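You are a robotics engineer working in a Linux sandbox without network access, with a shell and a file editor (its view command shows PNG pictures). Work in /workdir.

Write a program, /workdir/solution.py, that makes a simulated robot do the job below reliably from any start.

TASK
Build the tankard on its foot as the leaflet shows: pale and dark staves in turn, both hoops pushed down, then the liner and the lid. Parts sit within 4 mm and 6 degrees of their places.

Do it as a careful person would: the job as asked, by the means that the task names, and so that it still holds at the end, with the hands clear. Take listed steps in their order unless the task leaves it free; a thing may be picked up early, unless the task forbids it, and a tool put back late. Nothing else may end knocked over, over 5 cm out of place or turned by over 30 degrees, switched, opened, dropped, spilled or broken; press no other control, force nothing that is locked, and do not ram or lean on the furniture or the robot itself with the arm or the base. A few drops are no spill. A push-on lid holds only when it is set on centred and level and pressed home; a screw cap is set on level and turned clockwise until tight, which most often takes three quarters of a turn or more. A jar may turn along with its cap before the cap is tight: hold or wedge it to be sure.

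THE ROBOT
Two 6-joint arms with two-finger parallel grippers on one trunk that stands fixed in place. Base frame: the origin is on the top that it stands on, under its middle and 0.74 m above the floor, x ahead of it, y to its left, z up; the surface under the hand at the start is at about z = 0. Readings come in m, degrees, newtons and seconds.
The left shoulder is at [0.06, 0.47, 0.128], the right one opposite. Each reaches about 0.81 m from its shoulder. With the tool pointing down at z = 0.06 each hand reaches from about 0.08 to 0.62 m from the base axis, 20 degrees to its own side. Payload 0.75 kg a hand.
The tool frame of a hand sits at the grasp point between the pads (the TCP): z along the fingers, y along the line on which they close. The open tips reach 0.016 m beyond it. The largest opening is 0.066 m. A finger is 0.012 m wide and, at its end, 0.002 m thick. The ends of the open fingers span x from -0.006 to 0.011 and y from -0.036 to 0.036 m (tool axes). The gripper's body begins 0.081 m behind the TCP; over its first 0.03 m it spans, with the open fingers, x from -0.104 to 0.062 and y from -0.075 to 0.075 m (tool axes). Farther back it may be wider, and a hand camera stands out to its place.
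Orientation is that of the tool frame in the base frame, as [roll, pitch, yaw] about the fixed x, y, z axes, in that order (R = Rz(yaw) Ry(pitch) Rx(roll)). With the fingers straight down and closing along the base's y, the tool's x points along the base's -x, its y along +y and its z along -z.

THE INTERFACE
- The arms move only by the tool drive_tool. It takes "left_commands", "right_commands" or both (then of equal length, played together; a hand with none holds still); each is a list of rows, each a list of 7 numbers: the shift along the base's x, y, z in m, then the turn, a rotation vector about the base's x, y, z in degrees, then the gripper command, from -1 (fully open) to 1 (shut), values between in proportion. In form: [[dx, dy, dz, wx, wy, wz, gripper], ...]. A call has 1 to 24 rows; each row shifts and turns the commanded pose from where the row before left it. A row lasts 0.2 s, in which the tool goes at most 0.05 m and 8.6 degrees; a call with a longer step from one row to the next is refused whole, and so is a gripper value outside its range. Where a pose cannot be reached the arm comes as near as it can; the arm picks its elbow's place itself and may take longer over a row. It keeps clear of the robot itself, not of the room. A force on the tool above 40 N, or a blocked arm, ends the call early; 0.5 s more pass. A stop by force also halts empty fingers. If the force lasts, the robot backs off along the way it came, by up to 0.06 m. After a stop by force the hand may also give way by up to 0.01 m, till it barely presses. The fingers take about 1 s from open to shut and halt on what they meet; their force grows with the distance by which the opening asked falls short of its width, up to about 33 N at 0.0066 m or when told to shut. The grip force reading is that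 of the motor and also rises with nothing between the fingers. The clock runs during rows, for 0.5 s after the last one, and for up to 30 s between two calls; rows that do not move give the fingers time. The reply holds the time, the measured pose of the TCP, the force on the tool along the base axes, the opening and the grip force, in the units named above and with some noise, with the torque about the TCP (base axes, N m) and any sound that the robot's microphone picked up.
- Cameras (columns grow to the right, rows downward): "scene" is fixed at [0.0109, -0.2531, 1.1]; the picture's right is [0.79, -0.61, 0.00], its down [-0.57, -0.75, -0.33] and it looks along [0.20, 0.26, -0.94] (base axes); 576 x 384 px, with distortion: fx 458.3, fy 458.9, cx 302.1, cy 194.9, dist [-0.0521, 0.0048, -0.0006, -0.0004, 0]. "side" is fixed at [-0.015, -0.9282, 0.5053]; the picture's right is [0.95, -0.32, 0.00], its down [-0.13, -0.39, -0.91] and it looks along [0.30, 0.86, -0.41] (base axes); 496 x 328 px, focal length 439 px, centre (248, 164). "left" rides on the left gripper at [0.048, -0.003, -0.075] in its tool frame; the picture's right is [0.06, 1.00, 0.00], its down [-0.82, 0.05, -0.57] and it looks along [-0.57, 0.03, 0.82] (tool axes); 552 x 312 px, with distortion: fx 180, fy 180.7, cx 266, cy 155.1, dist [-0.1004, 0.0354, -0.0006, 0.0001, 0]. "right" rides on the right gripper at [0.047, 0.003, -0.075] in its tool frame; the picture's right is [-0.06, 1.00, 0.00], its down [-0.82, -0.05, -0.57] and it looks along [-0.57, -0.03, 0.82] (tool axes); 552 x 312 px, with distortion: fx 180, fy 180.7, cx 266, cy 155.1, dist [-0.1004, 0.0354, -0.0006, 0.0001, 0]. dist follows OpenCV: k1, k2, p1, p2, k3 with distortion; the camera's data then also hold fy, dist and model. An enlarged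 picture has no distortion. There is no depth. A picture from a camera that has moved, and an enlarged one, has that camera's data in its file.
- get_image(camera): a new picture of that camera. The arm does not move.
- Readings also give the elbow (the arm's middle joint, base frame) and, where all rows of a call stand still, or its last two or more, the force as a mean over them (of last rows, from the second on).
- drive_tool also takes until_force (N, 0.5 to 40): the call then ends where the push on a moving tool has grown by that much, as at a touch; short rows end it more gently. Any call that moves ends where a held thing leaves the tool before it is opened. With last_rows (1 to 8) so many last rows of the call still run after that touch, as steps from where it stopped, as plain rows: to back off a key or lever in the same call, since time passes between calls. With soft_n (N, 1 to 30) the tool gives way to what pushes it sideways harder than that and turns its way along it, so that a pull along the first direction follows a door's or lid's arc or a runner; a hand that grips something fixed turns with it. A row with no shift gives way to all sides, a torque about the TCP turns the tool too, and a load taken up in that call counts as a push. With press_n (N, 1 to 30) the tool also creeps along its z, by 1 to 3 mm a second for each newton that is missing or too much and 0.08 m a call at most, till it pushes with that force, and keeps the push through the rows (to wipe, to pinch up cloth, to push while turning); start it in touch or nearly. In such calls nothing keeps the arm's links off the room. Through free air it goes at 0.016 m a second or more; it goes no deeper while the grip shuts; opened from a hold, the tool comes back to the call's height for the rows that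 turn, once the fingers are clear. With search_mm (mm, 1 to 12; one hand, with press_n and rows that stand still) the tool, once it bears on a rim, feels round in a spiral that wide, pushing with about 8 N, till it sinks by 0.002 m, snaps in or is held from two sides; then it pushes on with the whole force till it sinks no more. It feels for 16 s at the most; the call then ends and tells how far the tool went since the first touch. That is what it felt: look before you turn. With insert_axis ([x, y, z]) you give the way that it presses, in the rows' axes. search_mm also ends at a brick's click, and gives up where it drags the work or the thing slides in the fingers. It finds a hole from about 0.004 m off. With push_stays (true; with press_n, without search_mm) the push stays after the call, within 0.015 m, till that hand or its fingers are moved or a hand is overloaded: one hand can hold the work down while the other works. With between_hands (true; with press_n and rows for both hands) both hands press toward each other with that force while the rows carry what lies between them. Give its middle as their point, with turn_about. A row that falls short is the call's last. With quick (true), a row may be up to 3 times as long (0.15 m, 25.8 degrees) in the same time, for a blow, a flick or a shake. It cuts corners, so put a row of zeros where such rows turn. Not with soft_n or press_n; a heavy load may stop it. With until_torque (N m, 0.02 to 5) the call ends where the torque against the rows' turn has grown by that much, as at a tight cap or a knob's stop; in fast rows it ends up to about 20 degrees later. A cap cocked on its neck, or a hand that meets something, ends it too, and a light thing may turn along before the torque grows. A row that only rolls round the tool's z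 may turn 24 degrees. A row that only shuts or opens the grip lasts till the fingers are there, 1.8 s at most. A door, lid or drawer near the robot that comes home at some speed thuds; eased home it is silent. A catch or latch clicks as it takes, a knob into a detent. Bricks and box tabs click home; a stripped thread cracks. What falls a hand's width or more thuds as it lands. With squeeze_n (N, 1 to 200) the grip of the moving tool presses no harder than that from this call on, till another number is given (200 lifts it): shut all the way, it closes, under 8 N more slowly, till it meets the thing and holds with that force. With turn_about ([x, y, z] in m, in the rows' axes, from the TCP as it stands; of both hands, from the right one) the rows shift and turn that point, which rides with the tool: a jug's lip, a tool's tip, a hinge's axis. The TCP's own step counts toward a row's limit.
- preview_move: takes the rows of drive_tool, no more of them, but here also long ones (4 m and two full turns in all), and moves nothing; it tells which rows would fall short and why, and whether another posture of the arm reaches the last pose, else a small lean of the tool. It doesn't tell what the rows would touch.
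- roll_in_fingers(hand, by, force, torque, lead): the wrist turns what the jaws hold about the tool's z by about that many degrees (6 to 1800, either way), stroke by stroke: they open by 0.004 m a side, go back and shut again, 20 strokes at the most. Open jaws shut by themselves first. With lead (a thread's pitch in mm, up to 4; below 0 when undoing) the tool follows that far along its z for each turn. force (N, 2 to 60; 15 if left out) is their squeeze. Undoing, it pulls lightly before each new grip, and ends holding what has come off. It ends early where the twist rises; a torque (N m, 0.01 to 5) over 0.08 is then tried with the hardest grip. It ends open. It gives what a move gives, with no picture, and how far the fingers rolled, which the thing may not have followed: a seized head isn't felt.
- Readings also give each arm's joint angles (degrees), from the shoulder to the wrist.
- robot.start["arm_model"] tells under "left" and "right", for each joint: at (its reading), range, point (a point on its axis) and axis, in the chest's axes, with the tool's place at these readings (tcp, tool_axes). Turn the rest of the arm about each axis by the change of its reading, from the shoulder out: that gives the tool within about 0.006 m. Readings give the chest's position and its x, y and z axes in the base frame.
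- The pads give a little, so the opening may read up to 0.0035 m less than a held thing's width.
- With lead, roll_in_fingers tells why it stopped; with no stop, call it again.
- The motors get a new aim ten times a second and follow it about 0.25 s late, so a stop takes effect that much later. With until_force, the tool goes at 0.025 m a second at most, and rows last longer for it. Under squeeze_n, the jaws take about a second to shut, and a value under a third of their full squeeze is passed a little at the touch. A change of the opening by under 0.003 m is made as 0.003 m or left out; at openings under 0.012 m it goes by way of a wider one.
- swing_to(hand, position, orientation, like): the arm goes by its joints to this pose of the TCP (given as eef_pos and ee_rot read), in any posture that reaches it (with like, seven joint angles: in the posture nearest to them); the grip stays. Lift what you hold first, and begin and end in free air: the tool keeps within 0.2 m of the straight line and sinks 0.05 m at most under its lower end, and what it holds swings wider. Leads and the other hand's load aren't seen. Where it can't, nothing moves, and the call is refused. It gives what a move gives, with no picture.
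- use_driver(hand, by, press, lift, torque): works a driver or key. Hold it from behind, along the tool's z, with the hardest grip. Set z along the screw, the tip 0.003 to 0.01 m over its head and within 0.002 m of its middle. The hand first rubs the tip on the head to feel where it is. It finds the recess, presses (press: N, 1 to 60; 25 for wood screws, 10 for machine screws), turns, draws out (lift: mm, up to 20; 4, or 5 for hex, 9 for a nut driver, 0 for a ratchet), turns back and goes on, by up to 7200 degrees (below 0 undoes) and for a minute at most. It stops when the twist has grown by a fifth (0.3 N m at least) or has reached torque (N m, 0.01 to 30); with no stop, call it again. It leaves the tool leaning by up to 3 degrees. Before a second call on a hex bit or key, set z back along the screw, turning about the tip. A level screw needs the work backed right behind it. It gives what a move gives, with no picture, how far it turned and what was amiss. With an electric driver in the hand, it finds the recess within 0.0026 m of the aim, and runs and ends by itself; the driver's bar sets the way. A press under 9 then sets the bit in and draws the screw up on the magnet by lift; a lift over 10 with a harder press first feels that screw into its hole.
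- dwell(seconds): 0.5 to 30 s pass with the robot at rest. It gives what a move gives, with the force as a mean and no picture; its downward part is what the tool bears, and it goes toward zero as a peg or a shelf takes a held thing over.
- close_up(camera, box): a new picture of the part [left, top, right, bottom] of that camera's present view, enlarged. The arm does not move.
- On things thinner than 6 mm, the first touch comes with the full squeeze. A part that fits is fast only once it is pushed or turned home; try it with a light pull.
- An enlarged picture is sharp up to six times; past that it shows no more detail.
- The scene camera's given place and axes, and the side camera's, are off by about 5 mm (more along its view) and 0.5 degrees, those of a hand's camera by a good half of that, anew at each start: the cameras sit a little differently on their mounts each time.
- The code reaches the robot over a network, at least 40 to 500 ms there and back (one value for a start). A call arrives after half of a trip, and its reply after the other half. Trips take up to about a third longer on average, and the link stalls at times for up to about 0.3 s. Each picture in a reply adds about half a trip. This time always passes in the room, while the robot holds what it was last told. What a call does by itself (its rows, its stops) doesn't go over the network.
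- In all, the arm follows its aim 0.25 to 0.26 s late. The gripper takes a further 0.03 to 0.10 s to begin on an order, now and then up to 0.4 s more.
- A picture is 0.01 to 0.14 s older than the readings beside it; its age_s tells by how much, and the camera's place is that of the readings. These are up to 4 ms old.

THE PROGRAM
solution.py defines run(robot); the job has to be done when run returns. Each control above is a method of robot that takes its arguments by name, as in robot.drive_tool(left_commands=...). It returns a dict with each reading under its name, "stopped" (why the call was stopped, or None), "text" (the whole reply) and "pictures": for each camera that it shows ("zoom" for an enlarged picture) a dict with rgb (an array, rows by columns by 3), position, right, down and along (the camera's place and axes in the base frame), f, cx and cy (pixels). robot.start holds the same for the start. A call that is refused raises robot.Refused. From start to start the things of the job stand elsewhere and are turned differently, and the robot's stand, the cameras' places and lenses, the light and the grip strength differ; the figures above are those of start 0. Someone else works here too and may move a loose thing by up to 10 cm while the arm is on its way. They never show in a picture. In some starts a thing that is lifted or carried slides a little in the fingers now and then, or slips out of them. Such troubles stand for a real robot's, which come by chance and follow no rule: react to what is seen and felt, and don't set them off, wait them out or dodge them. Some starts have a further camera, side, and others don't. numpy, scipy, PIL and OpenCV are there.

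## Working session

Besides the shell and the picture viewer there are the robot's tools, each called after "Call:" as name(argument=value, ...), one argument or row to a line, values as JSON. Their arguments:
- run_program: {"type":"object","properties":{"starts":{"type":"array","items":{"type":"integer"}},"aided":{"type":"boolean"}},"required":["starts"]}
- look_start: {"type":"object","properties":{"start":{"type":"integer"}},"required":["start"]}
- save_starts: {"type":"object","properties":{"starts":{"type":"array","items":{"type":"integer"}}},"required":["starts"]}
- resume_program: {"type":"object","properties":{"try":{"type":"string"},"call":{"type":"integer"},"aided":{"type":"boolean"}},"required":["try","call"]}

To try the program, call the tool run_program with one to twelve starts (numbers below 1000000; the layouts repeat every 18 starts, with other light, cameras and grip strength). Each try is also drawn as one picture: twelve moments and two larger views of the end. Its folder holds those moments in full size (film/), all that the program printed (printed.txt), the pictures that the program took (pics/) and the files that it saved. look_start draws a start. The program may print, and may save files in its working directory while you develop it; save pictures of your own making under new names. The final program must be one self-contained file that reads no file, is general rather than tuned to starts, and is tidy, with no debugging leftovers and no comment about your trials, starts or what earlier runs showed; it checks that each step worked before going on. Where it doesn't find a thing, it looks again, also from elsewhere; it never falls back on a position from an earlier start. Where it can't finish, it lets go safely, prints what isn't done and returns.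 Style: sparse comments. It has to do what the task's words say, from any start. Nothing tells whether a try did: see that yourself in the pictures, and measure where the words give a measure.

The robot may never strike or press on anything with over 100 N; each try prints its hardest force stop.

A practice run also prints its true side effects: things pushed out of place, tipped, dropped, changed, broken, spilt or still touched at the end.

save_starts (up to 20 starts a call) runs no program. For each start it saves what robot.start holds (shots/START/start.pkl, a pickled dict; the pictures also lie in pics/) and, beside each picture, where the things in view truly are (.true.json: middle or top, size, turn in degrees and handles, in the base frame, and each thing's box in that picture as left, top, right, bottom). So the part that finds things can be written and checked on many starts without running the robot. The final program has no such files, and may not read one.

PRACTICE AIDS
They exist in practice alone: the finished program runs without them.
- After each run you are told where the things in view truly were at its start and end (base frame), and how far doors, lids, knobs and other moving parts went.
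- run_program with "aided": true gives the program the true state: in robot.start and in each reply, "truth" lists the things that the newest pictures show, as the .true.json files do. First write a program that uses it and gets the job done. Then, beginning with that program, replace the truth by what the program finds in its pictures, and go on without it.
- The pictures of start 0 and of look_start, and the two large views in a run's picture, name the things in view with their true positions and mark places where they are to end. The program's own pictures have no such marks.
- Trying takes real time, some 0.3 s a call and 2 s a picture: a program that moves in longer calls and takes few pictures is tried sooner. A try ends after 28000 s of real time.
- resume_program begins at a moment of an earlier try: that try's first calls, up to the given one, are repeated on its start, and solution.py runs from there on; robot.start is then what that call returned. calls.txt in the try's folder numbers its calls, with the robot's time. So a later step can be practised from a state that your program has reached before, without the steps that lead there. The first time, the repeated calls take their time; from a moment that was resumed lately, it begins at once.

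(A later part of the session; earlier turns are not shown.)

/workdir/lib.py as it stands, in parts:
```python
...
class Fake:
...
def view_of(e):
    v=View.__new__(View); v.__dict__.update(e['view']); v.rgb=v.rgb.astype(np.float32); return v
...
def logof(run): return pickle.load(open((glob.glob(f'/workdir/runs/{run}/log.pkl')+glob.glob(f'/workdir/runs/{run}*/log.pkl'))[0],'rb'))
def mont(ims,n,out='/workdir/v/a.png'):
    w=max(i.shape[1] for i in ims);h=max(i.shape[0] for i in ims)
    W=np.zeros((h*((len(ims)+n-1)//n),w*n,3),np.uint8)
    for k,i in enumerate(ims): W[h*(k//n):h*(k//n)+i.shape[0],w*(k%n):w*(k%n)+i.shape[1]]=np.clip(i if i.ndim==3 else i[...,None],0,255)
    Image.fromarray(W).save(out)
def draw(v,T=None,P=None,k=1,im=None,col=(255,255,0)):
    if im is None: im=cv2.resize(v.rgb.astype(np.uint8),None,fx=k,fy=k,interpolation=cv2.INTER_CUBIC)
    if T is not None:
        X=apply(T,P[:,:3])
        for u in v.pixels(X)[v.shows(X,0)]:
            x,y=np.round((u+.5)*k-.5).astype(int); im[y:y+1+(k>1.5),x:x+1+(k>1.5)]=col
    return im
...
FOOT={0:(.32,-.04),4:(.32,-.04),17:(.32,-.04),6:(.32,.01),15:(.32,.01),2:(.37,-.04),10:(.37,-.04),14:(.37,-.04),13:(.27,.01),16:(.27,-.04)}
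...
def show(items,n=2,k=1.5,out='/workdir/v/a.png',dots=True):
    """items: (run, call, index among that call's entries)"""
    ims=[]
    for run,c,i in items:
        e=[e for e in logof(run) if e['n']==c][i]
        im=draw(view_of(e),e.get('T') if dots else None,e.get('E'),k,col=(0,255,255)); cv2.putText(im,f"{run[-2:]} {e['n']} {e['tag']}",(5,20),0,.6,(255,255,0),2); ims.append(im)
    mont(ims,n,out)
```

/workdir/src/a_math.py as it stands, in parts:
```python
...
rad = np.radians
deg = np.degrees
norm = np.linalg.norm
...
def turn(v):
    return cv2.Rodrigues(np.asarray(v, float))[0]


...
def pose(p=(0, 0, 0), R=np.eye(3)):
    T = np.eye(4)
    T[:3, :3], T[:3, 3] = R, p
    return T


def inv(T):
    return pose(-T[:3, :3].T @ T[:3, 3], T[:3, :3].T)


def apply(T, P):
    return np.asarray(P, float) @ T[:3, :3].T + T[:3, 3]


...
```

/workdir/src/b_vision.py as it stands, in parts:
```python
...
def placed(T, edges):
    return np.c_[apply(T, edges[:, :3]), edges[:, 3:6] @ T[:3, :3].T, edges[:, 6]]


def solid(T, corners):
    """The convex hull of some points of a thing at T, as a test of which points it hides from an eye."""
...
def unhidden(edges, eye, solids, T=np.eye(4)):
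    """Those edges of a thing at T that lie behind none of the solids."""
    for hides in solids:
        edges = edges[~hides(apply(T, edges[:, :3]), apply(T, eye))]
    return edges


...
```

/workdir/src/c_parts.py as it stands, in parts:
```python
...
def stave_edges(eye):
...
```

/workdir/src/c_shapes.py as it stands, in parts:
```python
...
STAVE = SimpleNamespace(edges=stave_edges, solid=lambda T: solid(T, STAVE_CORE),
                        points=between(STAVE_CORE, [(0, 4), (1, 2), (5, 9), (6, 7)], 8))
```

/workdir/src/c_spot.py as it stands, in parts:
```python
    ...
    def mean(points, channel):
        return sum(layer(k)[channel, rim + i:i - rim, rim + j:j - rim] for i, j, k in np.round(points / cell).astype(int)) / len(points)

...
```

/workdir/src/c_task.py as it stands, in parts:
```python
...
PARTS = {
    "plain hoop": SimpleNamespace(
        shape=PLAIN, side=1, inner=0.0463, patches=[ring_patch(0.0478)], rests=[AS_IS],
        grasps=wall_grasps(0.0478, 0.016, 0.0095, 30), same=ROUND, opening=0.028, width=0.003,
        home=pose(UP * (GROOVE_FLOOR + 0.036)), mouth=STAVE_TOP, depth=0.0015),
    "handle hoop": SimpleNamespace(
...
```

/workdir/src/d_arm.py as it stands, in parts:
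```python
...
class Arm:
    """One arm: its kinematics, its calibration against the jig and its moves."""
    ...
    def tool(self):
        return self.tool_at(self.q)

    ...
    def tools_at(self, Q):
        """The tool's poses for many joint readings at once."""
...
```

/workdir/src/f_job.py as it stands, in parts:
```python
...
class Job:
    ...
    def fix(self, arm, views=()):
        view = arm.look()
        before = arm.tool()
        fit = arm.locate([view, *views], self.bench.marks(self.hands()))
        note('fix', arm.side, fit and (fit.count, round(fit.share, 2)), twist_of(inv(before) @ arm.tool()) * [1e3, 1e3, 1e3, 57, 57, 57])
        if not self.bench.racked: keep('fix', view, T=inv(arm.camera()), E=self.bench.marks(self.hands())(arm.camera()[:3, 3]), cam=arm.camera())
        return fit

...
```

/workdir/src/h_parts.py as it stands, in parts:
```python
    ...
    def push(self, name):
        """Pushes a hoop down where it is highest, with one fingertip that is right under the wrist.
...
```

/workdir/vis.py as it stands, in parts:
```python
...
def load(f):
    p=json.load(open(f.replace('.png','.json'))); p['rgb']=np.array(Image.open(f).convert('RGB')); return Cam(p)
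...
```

```bash
cd /workdir && awk '/PLAN/{p=1} p' runs/023_start20/log.txt | grep  "PLAN\|seat\|entry\|TROUBLE" | cut -c1-120 | awk '{k=$2; if(k=="entry"){ if($0==last) next; last=$0}; print}' | head -70
```

```text
[25] PLAN 30 (-1, 5) [('right', 30, 25)]
[40] entry [-0.59 -2.98 -9.63] [-0.84  0.54 -0.28]
[42] entry [  0.48  -1.92 -10.19] [-0.65 -0.04 -0.45]
[43] seat [ 0.8   1.19 -0.28  0.11  0.   -0.11] [19.5 18.3  7.2]
[46] PLAN 60 (1, 5) [('left', 60, 15)]
[61] entry [-1.43  1.36 -6.06] [0.53 0.48 0.09]
[63] entry [-1.2   0.91 -6.28] [0.33 0.52 0.3 ]
[64] seat [-0.34  1.19  0.07  0.05  0.22 -0.21] [ 11.6 -20.    6.9]
[67] PLAN 90 (-1, 4) [('right', 90, 15)]
[86] entry [ -1.32  -1.96 -15.71] [-1.06  0.92  0.04]
[88] entry [ -1.48  -0.56 -14.98] [-0.64  0.58  0.39]
[89] seat [0.67 0.58 1.17 0.07 0.12 0.16] [ 8.6 18.   8. ]
[92] PLAN 0 (1, 4) [('left', 0, 30)]
[113] entry [-0.17  1.38 -6.36] [ 0.17  0.36 -0.17]
[115] entry [ 0.05  1.11 -6.32] [ 0.22  0.17 -0.12]
[116] seat [ 0.75 -1.82  9.51 -0.69 -0.39  0.22] [ 14.5 -15.8   8. ]
[120] PLAN 330 (-1, 3) [('right', 330, 5)]
[135] entry [-0.15 -0.22 -4.23] [-0.42  0.    0.21]
[137] entry [ 0.11 -0.07 -4.35] [-0.51 -0.15  1.33]
[138] seat [ 0.26  0.75  0.01  0.01 -0.13  0.18] [4.3 6.6 1.6]
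[141] PLAN 300 (1, 3) [('left', 180, 15), ('right', 300, 0)]
[158] entry [-0.35  0.64 -6.47] [ 0.26  0.1  -0.17]
[160] entry [-0.42  0.75 -6.58] [ 0.26 -0.05 -0.31]
[161] seat [ 0.2  -0.05  2.11 -0.14 -0.06 -0.06] [ 10.7 -18.3   4.3]
[180] entry [-0.78 -1.31 -6.49] [-0.55  0.43 -0.16]
[182] entry [-1.   -1.02 -6.82] [-0.42  0.5  -0.27]
[183] seat [ 0.04  1.07  0.27 -0.    0.11 -0.04] [13.2 16.3  8.1]
[186] PLAN 270 (-1, 2) [('right', 270, 0)]
[203] entry [-0.57 -0.74 -6.48] [-0.88  0.35 -0.5 ]
[205] entry [-0.44 -0.69 -6.71] [-0.85  0.33 -0.75]
[206] seat [-1.   -0.71  0.03 -0.23 -0.08 -0.08] [11.6 16.9  7. ]
[209] PLAN 240 (1, 2) [('left', 240, 25)]
[226] entry [-1.17  1.55 -7.52] [ 0.36  0.7  -0.11]
[228] entry [-1.48  0.78 -7.39] [-0.08  0.93 -0.09]
[229] seat [ 0.23  0.23  0.61  0.2  -0.02 -0.17] [  5.6 -13.3  12.8]
[232] PLAN 210 (-1, 1) [('right', 210, 0)]
[249] entry [ 0.71 -1.57 -6.85] [-0.35  0.4  -0.02]
[251] entry [ 0.52 -1.71 -7.1 ] [-0.41  0.38 -0.03]
[252] seat [-0.12  0.83 -0.36  0.04 -0.17  0.22] [11.4 17.7  4.1]
[255] PLAN 180 (1, 1) [('left', 180, 15)]
[272] entry [ 0.    0.46 -4.46] [ 0.44  0.38 -0.09]
[274] entry [-0.    0.38 -4.53] [0.44 0.37 0.21]
[275] seat [-1.12 -0.77  0.19 -0.16 -0.06  0.29] [ 12.4 -18.3   6.9]
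[278] PLAN 120 (1, 0) [('left', 150, 20), ('right', 120, 10)]
[299] entry [-0.47  0.68 -7.13] [ 0.59  0.55 -0.11]
[301] entry [ 0.    0.82 -7.49] [ 0.54  0.39 -0.26]
[302] seat [-0.51 -0.24  0.27 -0.18 -0.34 -0.01] [ 14.6 -18.9   7.2]
[326] entry [ 1.55 -0.89 -0.31] [0.05 0.12 0.09]
[327] entry [ 3.08  0.66 -0.68] [ 0.17 -0.3   0.24]
[335] entry [ -0.74  -0.1  -12.03] [-0.56  0.6   0.28]
[338] entry [  1.09   1.33 -12.79] [ 0.26 -0.12 -0.52]
[339] seat [ 0.62  0.34 -0.56  0.06 -0.11 -0.03] [-2.8 -2.5  5.4]
[342] PLAN 150 (-1, 0) [('right', 150, 0)]
[364] entry [ 1.78 -1.18  0.3 ] [-0.07 -0.52  0.05]
[365] entry [ 2.51 -1.16 -0.11] [-0.14 -0.53  0.08]
[377] entry [ 2.51 -1.45 -0.27] [-0.17 -0.5   0.05]
[378] entry [ 3.82 -1.61 -0.3 ] [-0.24 -0.69  0.09]
[390] entry [2.03 0.07 4.91] [ 0.53 -0.49  0.03]
[391] entry [ 3.54 -0.87  4.41] [ 0.41 -0.55 -0.09]
[403] entry [2.64 1.31 6.09] [ 0.75 -0.59 -0.1 ]
[404] entry [5.   0.38 5.57] [ 0.59 -0.72 -0.09]
[413] entry [2.18 0.12 4.08] [ 0.32 -0.27  0.11]
[414] entry [ 1.99 -0.82  2.72] [ 0.04 -0.1   0.09]
[426] entry [ 6.68 -2.14  2.79] [-0.01 -0.91 -0.24]
[427] entry [ 5.7  -2.68  2.23] [-0.15 -0.65 -0.25]
[427] TROUBLE the right arm cannot reach
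```

```bash
cd /workdir && export OMP_NUM_THREADS=1 && awk '/PLAN 180/{p=1} /PLAN 150/{p=0} p' runs/023_start20/log.txt | grep -v settle | cut -c1-110 | tail -32; rm -f v/a.png; python3 - <<'E'
from lib import *
L=[e for e in logof('023_start20') if 270<=e['n']<=365]
print([(e['n'],e['tag']) for e in L])
E
```

```text
[274] fix left (97, 0.64) [-0.01 -0.11 -0.01 -0.05  0.02  0.  ]
[274] entry [-0.    0.38 -4.53] [0.44 0.37 0.21]
[275] seat [-1.12 -0.77  0.19 -0.16 -0.06  0.29] [ 12.4 -18.3   6.9]
[278] see left 111 0.81 [ 0.19 -1.96 -0.11  0.04  0.02  0.11]
[278] PLAN 120 (1, 0) [('left', 150, 20), ('right', 120, 10)]
[281] fix left (76, 0.84) [-0.09 -0.1  -0.06 -0.01 -0.   -0.01]
[287] width 7.80 [ 0.48  0.35 -2.71]
[290] see left 122 0.92 [ 0.1  -0.38  0.39 -0.01  0.08  1.49]
[291] fix left (83, 0.55) [-0.16 -0.07 -0.34 -0.03  0.01  0.04]
[299] entry [-0.47  0.68 -7.13] [ 0.59  0.55 -0.11]
[300] see left 118 0.89 [-0.41  0.05 -0.02  0.03  0.2  -0.18]
[301] fix left (98, 0.64) [ 0.33  0.01  0.21  0.02  0.07 -0.05]
[301] entry [ 0.    0.82 -7.49] [ 0.54  0.39 -0.26]
[302] seat [-0.51 -0.24  0.27 -0.18 -0.34 -0.01] [ 14.6 -18.9   7.2]
[305] see left 119 0.87 [ 0.1  -0.09  0.16 -0.01  0.04 -0.37]
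[309] fix right (104, 0.56) [-0.22 -0.51 -0.57 -0.11 -0.09  0.14]
[313] width 7.80 [ 0.48  0.16 -1.83]
[316] see right 95 0.71 [ 2.47 -2.53  0.69 -1.17 -1.42 -0.58]
[317] fix right (133, 0.39) [ 0.04 -0.03  0.79  0.04  0.06 -0.05]
[326] entry [ 1.55 -0.89 -0.31] [0.05 0.12 0.09]
[326] entry [ 1.55 -0.89 -0.31] [0.05 0.12 0.09]
[327] entry [ 3.08  0.66 -0.68] [ 0.17 -0.3   0.24]
[327] entry [ 3.08  0.66 -0.68] [ 0.17 -0.3   0.24]
[329] see right 89 0.68 [-2.44 -8.5   0.41 -4.15  1.33  0.54]
[330] fix right (150, 0.44) [ 0.22  0.31 -0.67 -0.07 -0.02 -0.04]
[335] entry [ -0.74  -0.1  -12.03] [-0.56  0.6   0.28]
[336] see right 83 0.62 [ 0.68 -2.03  0.   -1.04 -0.42 -0.78]
[337] see right 80 0.60 [ 0.62 -1.91 -0.04 -1.   -0.42 -1.09]
[338] fix right (142, 0.47) [-0.15 -0.2   0.79  0.07  0.01  0.01]
[338] entry [  1.09   1.33 -12.79] [ 0.26 -0.12 -0.52]
[339] seat [ 0.62  0.34 -0.56  0.06 -0.11 -0.03] [-2.8 -2.5  5.4]
[342] see right 81 0.59 [ 0.16  0.58 -0.45  0.09 -0.02 -0.05]
[(273, 'see'), (278, 'see'), (290, 'see'), (300, 'see'), (305, 'see'), (316, 'see'), (329, 'see'), (336, 'see'), (337, 'see'), (342, 'see'), (354, 'see'), (355, 'fix')]
```

```bash
cd /workdir && export OMP_NUM_THREADS=1 && grep "^\[3[12][0-9]\] settle" runs/023_start20/log.txt | cut -c1-110; rm -f v/a.png; python3 - <<'E'
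from lib import *
r='023_start20'
show([(r,305,0),(r,316,0),(r,329,0),(r,336,0),(r,342,0),(r,355,0)],3,0.9)
E
```

```text
[311] settle [-2.84 -0.42  0.  ] -5.12 [ 0.03  0.33  0.32 -0.21  0.4  -0.07] [1 1 1 1 1 1]
[312] settle [ 0.99 -0.24  0.  ] -1.43 [ 0.   -0.07  0.43 -0.07 -0.75  0.2 ] [0 1 1 0 1 0]
[319] settle [-0.02  3.35  0.  ] -0.21 [ 0.17  0.42  0.77  0.31 -0.59 -0.07] [1 1 1 1 1 1]
[320] settle [ 0.32  1.55 -0.  ] 0.13 [ 0.23  0.38  0.8  -0.13 -0.67  0.34] [1 0 0 1 0 1]
[321] settle [-0.84  1.27 -0.  ] 0.38 [ 0.03  0.16  1.12  0.18 -0.74 -0.08] [1 0 0 1 0 1]
[322] settle [-2.07 -1.59  0.  ] 6.73 [-0.05  0.21 -0.16 -0.21  0.5   0.13] [1 1 1 1 1 1]
[323] settle [-0.86 -0.92 -0.  ] 5.14 [-0.09  0.18  0.21  0.01 -0.04 -0.33] [1 1 1 1 1 1]
[324] settle [-0.66 -1.18  0.  ] 7.44 [-0.16 -0.12  0.31  0.07 -0.15 -0.23] [1 1 1 1 1 1]
[325] settle [-0.08 -2.02  0.  ] 6.71 [-0.12  0.06  0.15 -0.14 -0.13 -0.24] [1 1 1 1 1 1]
```

View /workdir/v/a.png

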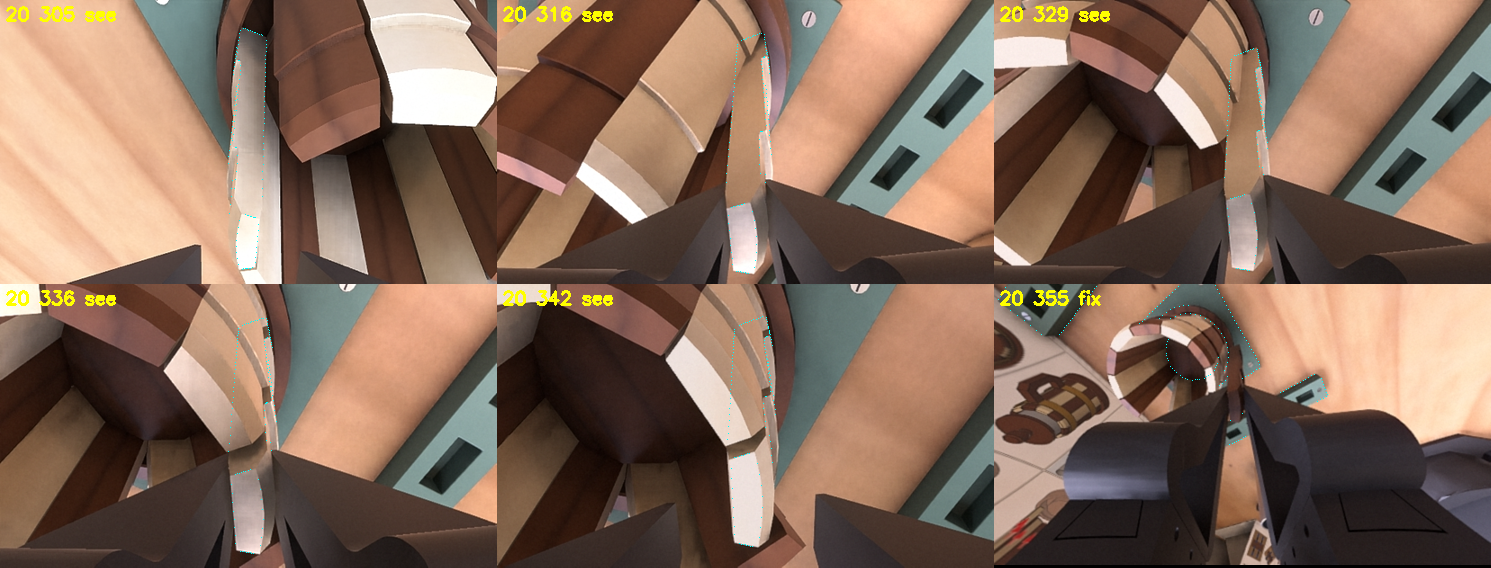

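```bash
cd /workdir && export OMP_NUM_THREADS=1
cat > t20.py <<'E'
from lib import *
# how predictable is the lead (aim - q) of each joint at rest?
D=[]
for k,p in enumerate(sorted(glob.glob('runs/023_*/trace.npy'))):
    t=np.load(p)
    for s in (1,-1):
        a=t[t[:,1]==s]; aim,q,way=a[:,2:8],a[:,8:14],a[:,20:26]
        dq=np.r_[np.zeros((1,6)),np.diff(q,axis=0)]; da=np.r_[np.zeros((1,6)),np.diff(aim,axis=0)]
        D.append(dict(run=p[9:16],s=s,aim=aim,q=q,way=way,dq=dq,da=da,n=a[:,0],load=a[:,26]))
pickle.dump(D,open('lead.pkl','wb'))
crook=Arm(Fake(0),'left').crook
def feats(q):
    fore=q[:,1]+q[:,2]; wrist=np.sin(fore)*np.cos(q[:,4])+np.cos(fore)*np.sin(q[:,4])*np.cos(q[:,3])
    return np.c_[np.sin(q[:,1]+crook),np.sin(fore),wrist]
for j in range(6):
    for w in (1,-1):
        out=[];res=[];raw=[]
        for d in D:
            m=(d['way'][:,j]==w)&(np.abs(d['da'][:,j])>1e-4)
            y=deg(d['aim'][m,j]-d['q'][m,j]); X=np.c_[np.ones(m.sum()),feats(d['q'][m])]
            c=np.linalg.lstsq(X,y,rcond=None)[0]; out.append(y.mean()); res.append(y-X@c); raw.append(y)
        Y=np.concatenate(raw)
        print(j,w,'mean %.2f sd %.2f | between arms sd %.2f range %.2f..%.2f| within %.2f | after posture %.2f'%(Y.mean(),Y.std(),np.std(out),min(out),max(out),np.concatenate([r-r.mean() for r in raw]).std(),np.concatenate(res).std()))
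E
python3 t20.py
```

```text
0 1 mean 0.27 sd 0.95 | between arms sd 0.15 range 0.05..0.60| within 0.94 | after posture 0.89
0 -1 mean -0.24 sd 0.52 | between arms sd 0.09 range -0.36..-0.09| within 0.51 | after posture 0.50
1 1 mean 0.06 sd 1.23 | between arms sd 0.23 range -0.28..0.44| within 1.21 | after posture 1.16
1 -1 mean -2.17 sd 0.65 | between arms sd 0.17 range -2.48..-1.88| within 0.63 | after posture 0.42
2 1 mean -0.00 sd 0.58 | between arms sd 0.28 range -0.46..0.54| within 0.50 | after posture 0.48
2 -1 mean -1.26 sd 1.65 | between arms sd 0.43 range -1.90..-0.41| within 1.58 | after posture 1.41
3 1 mean 0.36 sd 1.26 | between arms sd 0.16 range 0.11..0.59| within 1.26 | after posture 1.23
3 -1 mean -0.35 sd 1.81 | between arms sd 0.22 range -0.73..-0.09| within 1.79 | after posture 1.61
4 1 mean 0.32 sd 0.73 | between arms sd 0.24 range -0.20..0.63| within 0.69 | after posture 0.65
4 -1 mean -0.43 sd 1.14 | between arms sd 0.25 range -0.93..-0.06| within 1.11 | after posture 1.08
5 1 mean 1.74 sd 11.01 | between arms sd 2.42 range 0.36..11.65| within 10.85 | after posture 10.29
5 -1 mean -1.23 sd 6.91 | between arms sd 0.88 range -3.73..-0.29| within 6.86 | after posture 6.74
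```

```bash
cd /workdir && export OMP_NUM_THREADS=1 && cat > t21.py <<'E'
from lib import *
D=pickle.load(open('lead.pkl','rb')); crook=Arm(Fake(0),'left').crook
def feats(q):
    fore=q[:,1]+q[:,2]; wrist=np.sin(fore)*np.cos(q[:,4])+np.cos(fore)*np.sin(q[:,4])*np.cos(q[:,3])
    return np.c_[np.sin(q[:,1]+crook),np.sin(fore),wrist]
mad=lambda r:1.48*np.median(np.abs(r-np.median(r)))
import matplotlib; matplotlib.use('Agg')
E
python3 -c "import matplotlib" 2>&1; cat > t21.py <<'E'
from lib import *
D=pickle.load(open('lead.pkl','rb')); crook=Arm(Fake(0),'left').crook
def feats(q):
    fore=q[:,1]+q[:,2]; wrist=np.sin(fore)*np.cos(q[:,4])+np.cos(fore)*np.sin(q[:,4])*np.cos(q[:,3])
    return np.c_[np.sin(q[:,1]+crook),np.sin(fore),wrist]
mad=lambda r:1.48*np.median(np.abs(r-np.median(r)))
def rfit(X,y):
    w=np.ones(len(y))
    for _ in range(10):
        c=np.linalg.lstsq(X*w[:,None],y*w,rcond=None)[0]; r=y-X@c; w=1/np.sqrt(1+(r/(2*mad(r)))**2)
    return c,r
for j in range(6):
    for w in (1,-1):
        Y=[];F=[];I=[];S=[]
        for i,d in enumerate(D):
            m=(d['way'][:,j]==w)&(np.abs(d['da'][:,j])>1e-4)&(np.abs(d['aim']-d['q'])[:,[0,3,4,5]].max(1)<rad(1.5))
            Y.append(deg(d['aim'][m,j]-d['q'][m,j])); F.append(feats(d['q'][m])); I.append(np.full(m.sum(),i)); S.append(np.abs(d['dq'][m]).max(1)<rad(2))
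        Y,F,I,S=map(np.concatenate,(Y,F,I,S))
        c,r1=rfit(np.c_[np.ones(len(Y)),F-F.mean(0)],Y)
        c2,r2=rfit(np.c_[np.eye(len(D))[I],F-F.mean(0)],Y)
        print(j,w,len(Y),'med %.2f mad %.2f | posture'%(np.median(Y),mad(Y)),c[1:],'%.2f | +arm %.2f (small moves %.2f) armsd %.2f'%(mad(r1),mad(r2),mad(r2[S]),c2[:len(D)].std()), 'q5/95',np.percentile(r2,[5,95]))
print(F.mean(0),F.std(0))
E
python3 t21.py
```

```text
Traceback (most recent call last):
  File "<string>", line 1, in <module>
    import matplotlib
ModuleNotFoundError: No module named 'matplotlib'
0 1 867 med 0.16 mad 0.12 | posture [-0.02 -0.27 -0.06] 0.12 | +arm 0.11 (small moves 0.09) armsd 0.06 q5/95 [-0.2   0.18]
0 -1 979 med -0.16 mad 0.14 | posture [-0.01  0.43 -0.07] 0.13 | +arm 0.12 (small moves 0.11) armsd 0.07 q5/95 [-0.26  0.2 ]
1 1 1434 med -0.20 mad 0.35 | posture [-0.19 -1.09  0.2 ] 0.33 | +arm 0.24 (small moves 0.25) armsd 0.21 q5/95 [-0.41  0.54]
1 -1 1033 med -2.21 mad 0.54 | posture [-1.3   0.42 -0.25] 0.35 | +arm 0.30 (small moves 0.33) armsd 0.15 q5/95 [-0.45  0.62]
2 1 1205 med -0.03 mad 0.41 | posture [-0.13 -0.08 -0.07] 0.39 | +arm 0.32 (small moves 0.33) armsd 0.25 q5/95 [-0.55  0.57]
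2 -1 991 med -0.94 mad 0.59 | posture [-0.47  1.51 -0.23] 0.56 | +arm 0.44 (small moves 0.44) armsd 0.39 q5/95 [-0.72  0.68]
3 1 889 med 0.18 mad 0.18 | posture [-0.02 -0.6   0.28] 0.18 | +arm 0.17 (small moves 0.17) armsd 0.06 q5/95 [-0.31  0.31]
3 -1 882 med -0.14 mad 0.22 | posture [-0.09  0.22  0.2 ] 0.21 | +arm 0.20 (small moves 0.23) armsd 0.08 q5/95 [-0.32  0.34]
4 1 878 med 0.20 mad 0.38 | posture [ 0.19  0.3  -0.16] 0.38 | +arm 0.33 (small moves 0.35) armsd 0.21 q5/95 [-0.53  0.6 ]
4 -1 1308 med -0.29 mad 0.37 | posture [-0.08  0.12 -0.41] 0.36 | +arm 0.31 (small moves 0.31) armsd 0.19 q5/95 [-0.5   0.49]
5 1 916 med 0.18 mad 0.21 | posture [ 0.02  0.18 -0.27] 0.21 | +arm 0.20 (small moves 0.19) armsd 0.08 q5/95 [-0.37  0.33]
5 -1 996 med -0.17 mad 0.23 | posture [ 0.   -0.68 -0.26] 0.22 | +arm 0.19 (small moves 0.17) armsd 0.11 q5/95 [-0.34  0.33]
[0.52 0.98 0.12] [0.31 0.04 0.18]
```

```bash
cd /workdir && export OMP_NUM_THREADS=1 && rm -f v/a.png; python3 - <<'E'
from lib import *
r='023_start20'; ims=[]
for c in (305,316,329,336):
    e=[e for e in logof(r) if e['n']==c][0]; v=view_of(e); eye=e['cam'][:3,3]
    st=[T for n,T in e['things'] if n=='STAVE' and norm(T[:2,3])<0.05]
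    E=np.vstack([placed(T,stave_edges(apply(inv(T),eye))) for T in st])
    E=unhidden(E,eye,[STAVE.solid(T) for T in st])
    im=draw(v,inv(e['cam']),E,1.2,col=(0,255,255)); cv2.putText(im,str(c),(5,20),0,.6,(255,255,0),2); ims.append(im)
mont(ims,2)
E
ls runs/023_start20/pics | sed -n '/^3[01]/p' | tr '\n' ' '
```

```text
300_left.json 300_left.png 307_zoom.json 307_zoom.png 308_left.json 308_left.png 314_zoom.json 314_zoom.png 315_left.json 315_left.png 
```

View /workdir/v/a.png

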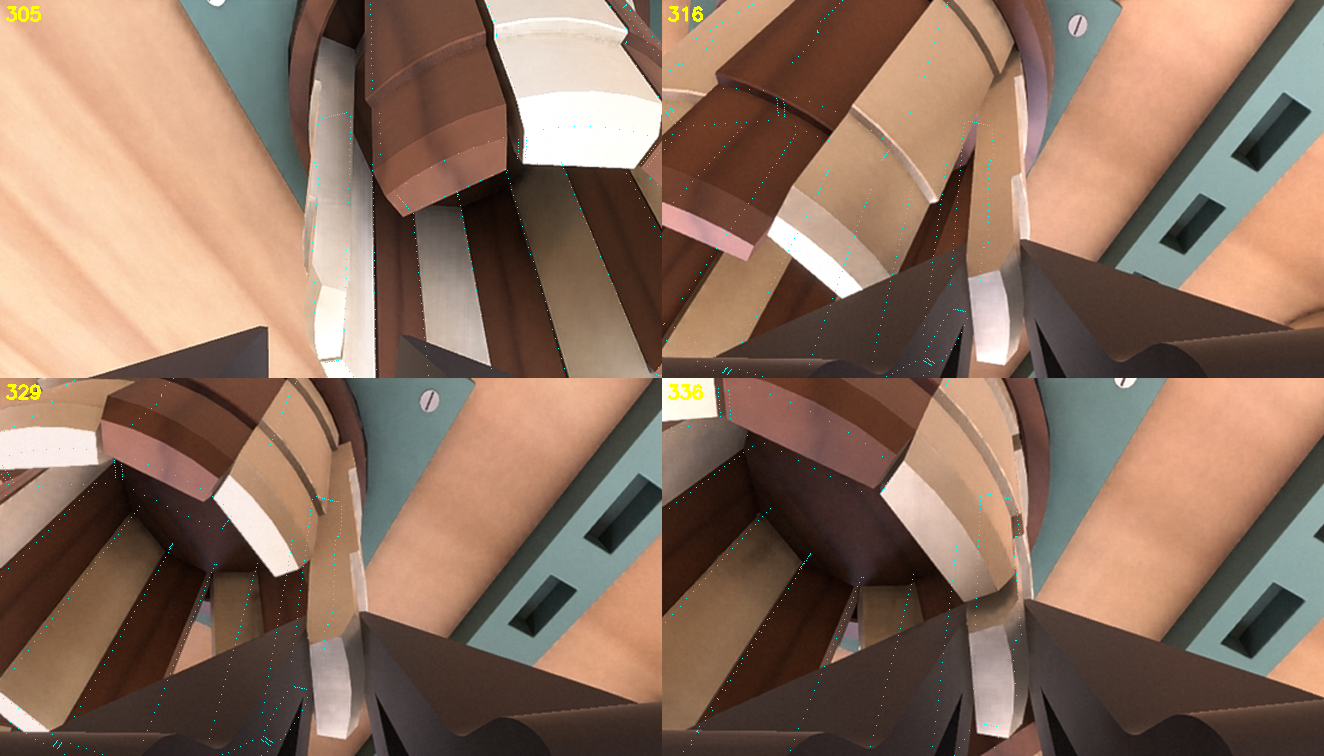

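```bash
cd /workdir && export OMP_NUM_THREADS=1; grep "^\[5[3-5][0-9]\] \(see\|fix\)" runs/023_start32/log.txt | cut -c1-100; rm -f v/a.png; python3 - <<'E'
from lib import *
r='023_start32'
L=[(e['n'],e['tag'],e.get('side')) for e in logof(r) if 538<=e['n']<=556]; print(L)
show([(r,541,1),(r,542,0),(r,551,1),(r,552,0)],2,1.2)
E
```

```text
[535] see left 114 0.97 [ 1.3  -4.36  0.05 -0.33  0.45  0.54]
[539] fix right (364, 0.75) [-0.2  -0.01  0.1   0.05 -0.04  0.03]
[540] see left 102 0.90 [ 0.52 -0.71 -0.14 -0.28 -0.25 -0.07]
[541] fix left None [0. 0. 0. 0. 0. 0.]
[541] see left 103 0.90 [-0.   -0.02  0.01 -0.01  0.   -0.  ]
[542] see right 105 0.79 [-6.09 -1.22 -0.34  0.29  0.83  0.57]
[550] see left 113 0.92 [-5.35 -1.41  2.74 -0.82  2.68  0.9 ]
[551] fix left None [0. 0. 0. 0. 0. 0.]
[551] see left 106 0.93 [-0.01 -0.    0.01 -0.01  0.01 -0.  ]
[552] see right 100 0.83 [-6.52 -2.31 -1.15  0.01  0.33  0.75]
[554] see left 105 0.85 [ 5.75 -2.64  1.3  -1.73 -2.3  -1.15]
[555] fix left None [0. 0. 0. 0. 0. 0.]
[555] see left 104 0.86 [ 0.01 -0.01  0.01 -0.01  0.   -0.  ]
[556] see right 111 0.78 [-4.87 -2.15 -0.53  0.41  0.31  0.54]
[(539, 'fix', None), (540, 'see', 1), (541, 'fix', None), (541, 'see', 1), (542, 'see', -1), (550, 'see', 1), (551, 'fix', None), (551, 'see', 1), (552, 'see', -1), (554, 'see', 1), (555, 'fix', None), (555, 'see', 1), (556, 'see', -1)]
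```

View /workdir/v/a.png

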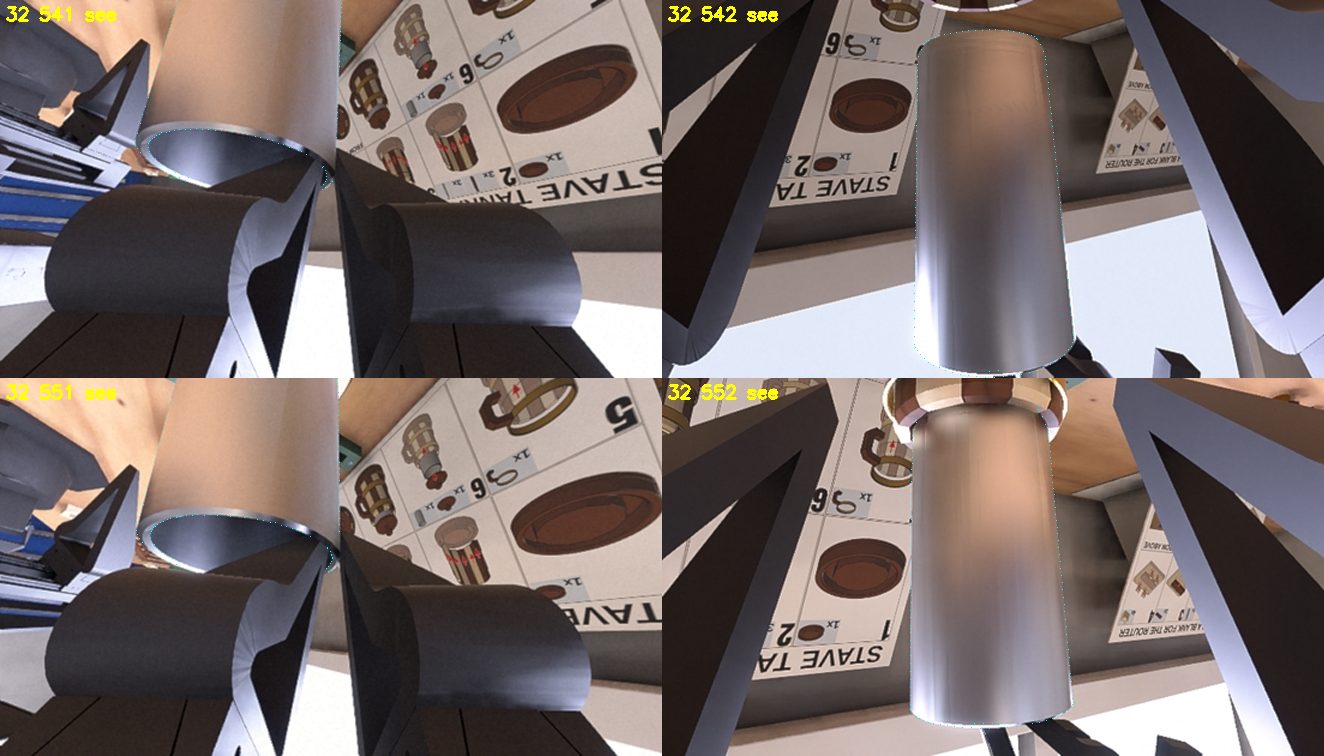

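```bash
cd /workdir && export OMP_NUM_THREADS=1; ls runs/023_start24/film; tail -4 runs/023_start24/calls.txt | cut -c1-200; rm -f v/a.png; python3 - <<'E'
from lib import *
ims=[]
for s in (24,23):
    fs=sorted(glob.glob(f'runs/023_start{s}/pics/*scene.png')); ims.append(np.array(Image.open(fs[-1]).convert('RGB')))
mont(ims,2)
t=np.load('runs/023_start24/trace.npy'); 
for r in t[-4:]: print(int(r[0]),r[1],deg(r[8:14]))
t=np.load('runs/023_start23/trace.npy'); 
for r in t[-3:]: print(int(r[0]),r[1],deg(r[8:14]))
E
grep STOP runs/023_start23/log.txt | cut -c90-260
```

```text
00_0s.png
01_29s.png
02_71s.png
03_92s.png
04_116s.png
05_153s.png
06_217s.png
07_277s.png
08_346s.png
09_433s.png
10_594s.png
11_602s.png
390 601.6 s drive_tool
391 601.7 s get_image
392 601.8 s get_image
393 602.1 s get_image
382 1.0 [-66.13  32.16  52.06   0.08  94.68  22.59]
383 1.0 [-77.32  -6.7  112.92  27.53  46.68 -52.7 ]
384 1.0 [-77.32  -6.76 112.96  27.33  46.65 -52.72]
389 -1.0 [ 47.7  -25.08 128.47  29.34  35.67 -37.79]
489 -1.0 [ 57.49  35.77  62.81   1.92  73.67 -72.19]
490 -1.0 [ 57.33  37.01  61.89   2.12  74.47 -72.36]
492 -1.0 [ 57.57  34.84  51.65   1.8   87.25 -72.47]
it at 40 N (the readings are from after the stop); the commanded pose is now the measured one
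```

View /workdir/v/a.png

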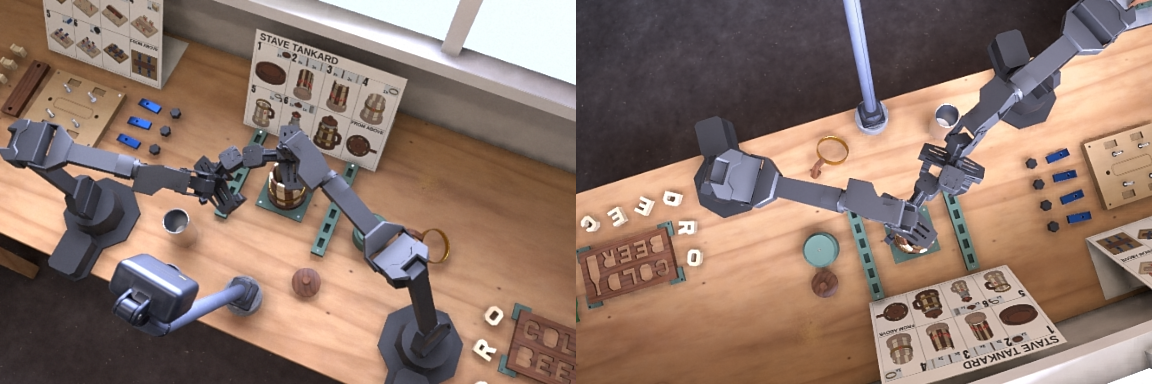

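```bash
cd /workdir && export OMP_NUM_THREADS=1 && cat >> lib.py <<'E'
def saved_job(path):
    d=pickle.load(open(path,'rb'))
    def make(c,x):
        o=c.__new__(c); o.__dict__.update(x); return o
    job=Job.__new__(Job); job.bench=make(Bench,d['bench']); job.arms={}
    for s,x in d['arms'].items():
        a=job.arms[s]=make(Arm,x); a.lens=make(View,x['lens']); a.load=None
    return job
E
python3 - <<'E'
from lib import *
job=saved_job('runs/023_start24/job.pkl'); t=np.load('runs/023_start24/trace.npy')
for s,a in job.arms.items(): a.q=t[t[:,1]==s][-1,8:14]; a.width=0.05; a.set_grip=lambda *a,**k:0
job.bench.fitted['plain hoop']=PARTS['plain hoop'].home@pose(R=turn(rad([-.76,.73,.3])))
class Stop(Exception): pass
def follow(Q,**k):
    a=job.arms[-1]; print(deg(Q[::3])); print(a.tools_at(Q[::3])[:,:3,3]*1e3); raise Stop
job.arms[-1].follow=follow
try: job.push('plain hoop')
except Stop: pass
print(job.arms[1].tool()[:3,3])
E
```

```text
[[ 50.   -22.18 121.51  27.86  40.13 -38.75]
 [ 56.65 -14.11 100.61  23.48  53.26 -41.78]
 [ 61.14 -11.76  79.71  19.72  64.31 -46.15]
 [ 62.37   5.58  70.81  11.1   73.06 -50.08]
 [ 63.55  23.43  61.97   2.27  81.92 -54.06]]
[[ -69.12 -155.91  237.74]
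 [ -86.69  -98.5   306.83]
 [-110.09  -80.41  416.02]
 [ -68.4   -35.11  317.91]
 [ -35.03  -12.8   205.7 ]]
[-0.1   0.08  0.19]
```

```bash
cd /workdir && python3 - <<'E'
import re,glob,numpy as np
np.set_printoptions(precision=1,suppress=True,linewidth=200)
for p in sorted(glob.glob('runs/02[03]_*/log.txt')):
    held=False; out=[]; what=''; k=0
    for l in open(p):
        w=l.split()
        if len(w)<2: continue
        if w[1]=='PLAN': what=w[2]
        if w[1]=='width': held=True; side=None; k=0
        if w[1] in('seat','INSPECT'): held=False
        if w[1]=='LOST': out.append(l.strip())
        if w[1]=='see' and held:
            side=side or w[2]
            if w[2]!=side: continue
            x=np.array(re.findall(r'-?\d+\.\d*',l.split('[')[2]),float); k+=1
            if what.isdigit() and (abs(x[2])>2 or np.abs(x[3:5]).max()>2) or not what.isdigit() and (abs(x[2])>3 or np.abs(x[3:5]).max()>3): out.append(f'{w[0]}{what}#{k} {w[4]} {x}')
    print(p[5:16],*out[:5])
E
grep -c . runs/023_start23/log.txt; awk '/TRUTH staves/{f=1} /PLAN plain/{f=0} f' runs/023_start23/log.txt | grep SPOT | awk '{print $1,$3,$NF}' | tr '\n' ';'
```

```text
020_start0/ [283]150#1 0.83 [-0.1  1.5  0.2  2.7  0.1 -0.7] [395]handle#6 0.44 [-0.2 -0.1 -3.8  4.  -0.4 -0.3] [395]handle#7 0.37 [  1.4  -1.4 -15.3   0.5   2.3   2.7] [395]handle#8 0.24 [ 0.3  1.4 -4.8  4.5  2.2  3.5] [395]handle#9 0.21 [-0.7 -1.4 -4.7 -3.4 -3.4 -2.3]
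020_start1/
020_start10 [361]plain#6 0.71 [ 2.7 -1.  -3.3  0.  -0.4 -1. ] [401] LOST it slipped out of the fingers [405]handle#1 0.61 [0.7 0.7 3.8 0.9 7.7 2.5] [439]handle#7 0.38 [ 0.4  1.7 -9.   6.   5.  -2.7] [439]handle#8 0.27 [-0.7  5.3 -7.3  4.4  0.2 -3.2]
020_start16
020_start2/ [431]handle#6 0.58 [ 1.1 -3.   5.5  1.6  2.4 -3.8]
020_start3/
020_start6/ [414]handle#5 0.55 [ 2.1  0.8  7.4  0.4  6.4 -0.7] [424]handle#6 0.42 [ 1.9  2.7 12.7 -1.9  5.  -2.2] [424]handle#7 0.72 [ 4.4 -2.9 32.2 -1.7 25.9  3. ] [429]handle#10 0.60 [ 0.4 -0.8  3.9 -0.3  2.9  0.6] [438]handle#11 0.82 [ 0.7  2.6 12.7  0.9  9.6 -1.9]
020_start8/
023_start19 [530]liner#6 0.89 [-0.4 -1.2  4.6  0.1  0.6  0.1]
023_start20 [329]120#2 0.68 [-2.4 -8.5  0.4 -4.2  1.3  0.5] [406]150#5 0.62 [ 2.  -4.8 -3.6 -2.3 -0.9 -0.5] [416]150#6 0.79 [ 1.1 -4.7 -4.1 -1.2 -0.6  2.1]
023_start21 [364]150#4 0.80 [-0.3  1.9  2.6  0.1  0.2  0.8] [516]liner#6 0.74 [ 0.3 -1.6  3.2  0.1  0.1  0.3]
023_start22 [409]plain#7 0.68 [  0.1   0.4 -11.8  -1.6  -0.2  -0. ] [443]handle#1 0.83 [-0.5 -0.1 -6.3 -0.4 -4.  -0.2] [525]liner#6 0.90 [-0.1  1.2  3.5 -0.2  0.5 -0.2]
023_start23
023_start24
023_start26
023_start28 [440]handle#7 0.73 [-1.8 -0.  -4.5 -0.  -3.7  0. ]
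023_start32 [407] LOST the plain hoop has been moved
023_start34 [349]plain#2 0.60 [-1.6  1.4 -3.5 -2.9  3.3 -0.6]
352
[358] handle 0.12;[359] liner 0.29;[360] liner 0.11;[361] liner 0.15;[362] lid 0.07;[363] lid 0.07;[364] lid 0.08;[367] handle 0.08;[368] handle 0.14;[369] liner 0.27;[370] liner 0.31;[371] liner 0.63;[372] lid 0.09;[375] handle 0.04;[376] handle 0.04;[377] handle 0.18;[380] handle 0.11;[381] handle 0.09;[382] handle 0.10;[383] plain 0.11;[384] plain 0.14;[385] lid 0.11;[388] handle 0.26;[389] plain 0.86;[390] lid 0.05;
```

```bash
cd /workdir && awk '/def push/{p=1} /def drive_home/{p=0} p' runs/020_start0/solution.py; grep -h "PUSH plain\|TRUTH plain" runs/020_start{0,1,6,10}/log.txt | cut -c1-130
```

```text
    def push(self, arm, name):
        """Pushes a hoop down with the shut fingertips, as near its highest point as the arm allows."""
        part, T = PARTS[name], self.bench.fitted[name]
        choices = []
        for azimuth, tilt in itertools.product(np.arange(50, 171, 15) * arm.sign, (25, 35)):
            way = polar(1, rad(azimuth))
            top = apply(T, T[:3, :3].T @ way * (part.inner + 0.0005) + UP * 0.016)
            R = pinch(top, 0, azimuth, tilt)[:3, :3]
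            if name == "plain hoop" or abs(azimuth + 90) > 20:
                choices.append((tilt - 5000 * (top - T[:3, 3])[2], pose(top - R @ NIB + (way + UP) * 0.02, R)))
        cost, near = self.easiest(arm, choices, self.ground(arm, 0.008, T), 0)
        out = unit(apply(near, NIB) * [1, 1, 0])
        P = moved(near, (out + UP) * -0.02)
        arm.set_grip(0)
        self.travel(arm, near)
        self.fix(arm)
        arm.settle(P, NIB, 0.008, (out + UP) * 0.005, 0.001)
        top = apply(P, NIB)[2]
        arm.sink(NIB, max(part.home[2, 3] + 0.016, top - 0.01) - 0.004, rest=2)
        note('PUSH', name, arm.side, cost, (apply(arm.tool(), NIB) - apply(P, NIB)) @ np.c_[out, np.cross(UP, out), UP] * 1e3, arm.force)
        arm.go(moved(raised(arm.tool(), 0.01), out * 0.004), near, step=0.01, gently=True)
        self.watch(arm)

[348] TRUTH plain hoop 12 staves [-0.33  0.17 71.  ] zmax 71.00 tilt 1 | plain [-1. -1. 52.] 1
[353] PUSH plain hoop left -54.32 [-1.08 -0.09  3.99] [-5.7 11.2  6.1]
[360] TRUTH plain hoop 12 staves [-0.25 -0.33 71.  ] zmax 71.00 tilt 1 | plain [-1. -1. 52.] 1
[389] TRUTH plain hoop 12 staves [ 0.67 -0.83 71.  ] zmax 71.00 tilt 0 | plain [ 1. -1. 52.] 0
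[394] PUSH plain hoop left -54.84 [-1.46 -0.09  0.7 ] [-9.  10.4  3.9]
[401] TRUTH plain hoop 12 staves [ 0.83 -0.83 71.  ] zmax 71.00 tilt 2 | plain [ 1. -1. 52.] 0
[366] TRUTH plain hoop 12 staves [ 0.   -0.17 71.  ] zmax 71.00 tilt 1 | plain [ 1. -1. 52.] 1
[371] PUSH plain hoop left -54.28 [-0.65 -0.91  4.78] [-9.8 14.9  3.7]
[378] TRUTH plain hoop 12 staves [ 0.33 -0.5  71.  ] zmax 71.00 tilt 3 | plain [ 1. -1. 52.] 1
[362] TRUTH plain hoop 12 staves [ 0.25 -0.33 71.  ] zmax 71.00 tilt 2 | plain [ 1.  0. 52.] 1
[369] PUSH plain hoop left -54.74 [-0.49 -0.1  -1.75] [-5.   7.7  3.5]
[376] TRUTH plain hoop 12 staves [ 0.17 -0.25 71.  ] zmax 71.00 tilt 1 | plain [ 1.  1. 52.] 2
[381] PUSH plain hoop right -54.89 [-1.69 -0.99 -0.04] [ -9.9 -15.    7. ]
[388] TRUTH plain hoop 12 staves [ 0.75  0.75 71.  ] zmax 71.00 tilt 3 | plain [ 1.  1. 52.] 0
```

```bash
cd /workdir && grep -h "TRUTH \(liner\|lid\|end\|fail\)" runs/023_start{19,21,22,28,32}/log.txt | sed 's/.*TRUTH \([a-z]*\).*tilt \([0-9]*\) .*| handle\([^|]*\).*/\1 \2 \3/' | tr '\n' ';'; echo; grep -h "fix.*None" runs/023_start*/log.txt | wc -l;  grep -c "fix.*None" runs/023_start*/log.txt | tr '\n' ' '; awk '/PLAN plain/{f=1} /LOST/{if(f){print; exit}} f' runs/023_start32/log.txt | cut -c1-120; grep "SPOT plain" runs/023_start32/log.txt
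```

```text
liner 1  [  0. -21.  83.] 4 -89.00 ;lid 1  [  0. -21.  83.] 4 -89.00 ;end 1  [  0. -21.  83.] 4 -89.00 ;liner 1  [  0. -20.  83.] 3 -90.00 ;lid 1  [  0. -20.  83.] 3 -90.00 ;fail 1  [  0. -20.  83.] 3 -90.00 ;liner 1  [  0. -19.  84.] 3 -90.00 ;lid 1  [  0. -20.  83.] 3 -90.00 ;end 1  [  0. -20.  83.] 3 -90.00 ;liner 2  [  1. -22.  83.] 5 -91.00 ;lid 1  [  1. -21.  83.] 5 -91.00 ;end 1  [  1. -21.  83.] 5 -91.00 ;fail 4  [ -1. -24.  82.] 7 -90.00 ;
10
runs/023_start19/log.txt:0 runs/023_start20/log.txt:0 runs/023_start21/log.txt:0 runs/023_start22/log.txt:1 runs/023_start23/log.txt:0 runs/023_start24/log.txt:0 runs/023_start26/log.txt:0 runs/023_start28/log.txt:2 runs/023_start32/log.txt:7 runs/023_start34/log.txt:0 [404] PLAN plain hoop 48.45 left 20.00 -162.50 [-45.84 -13.6 ]
[407] see left 16 0.09 [ 1.53  7.74 -0.58  0.52  0.08  0.1 ]
[407] LOST the plain hoop has been moved
[403] SPOT plain hoop [-190.  244.    0.] [-192.76  245.66   -1.14] 0.73
[411] SPOT plain hoop [-130.  308.    0.] [-128.79  309.18   -0.83] 0.66
```

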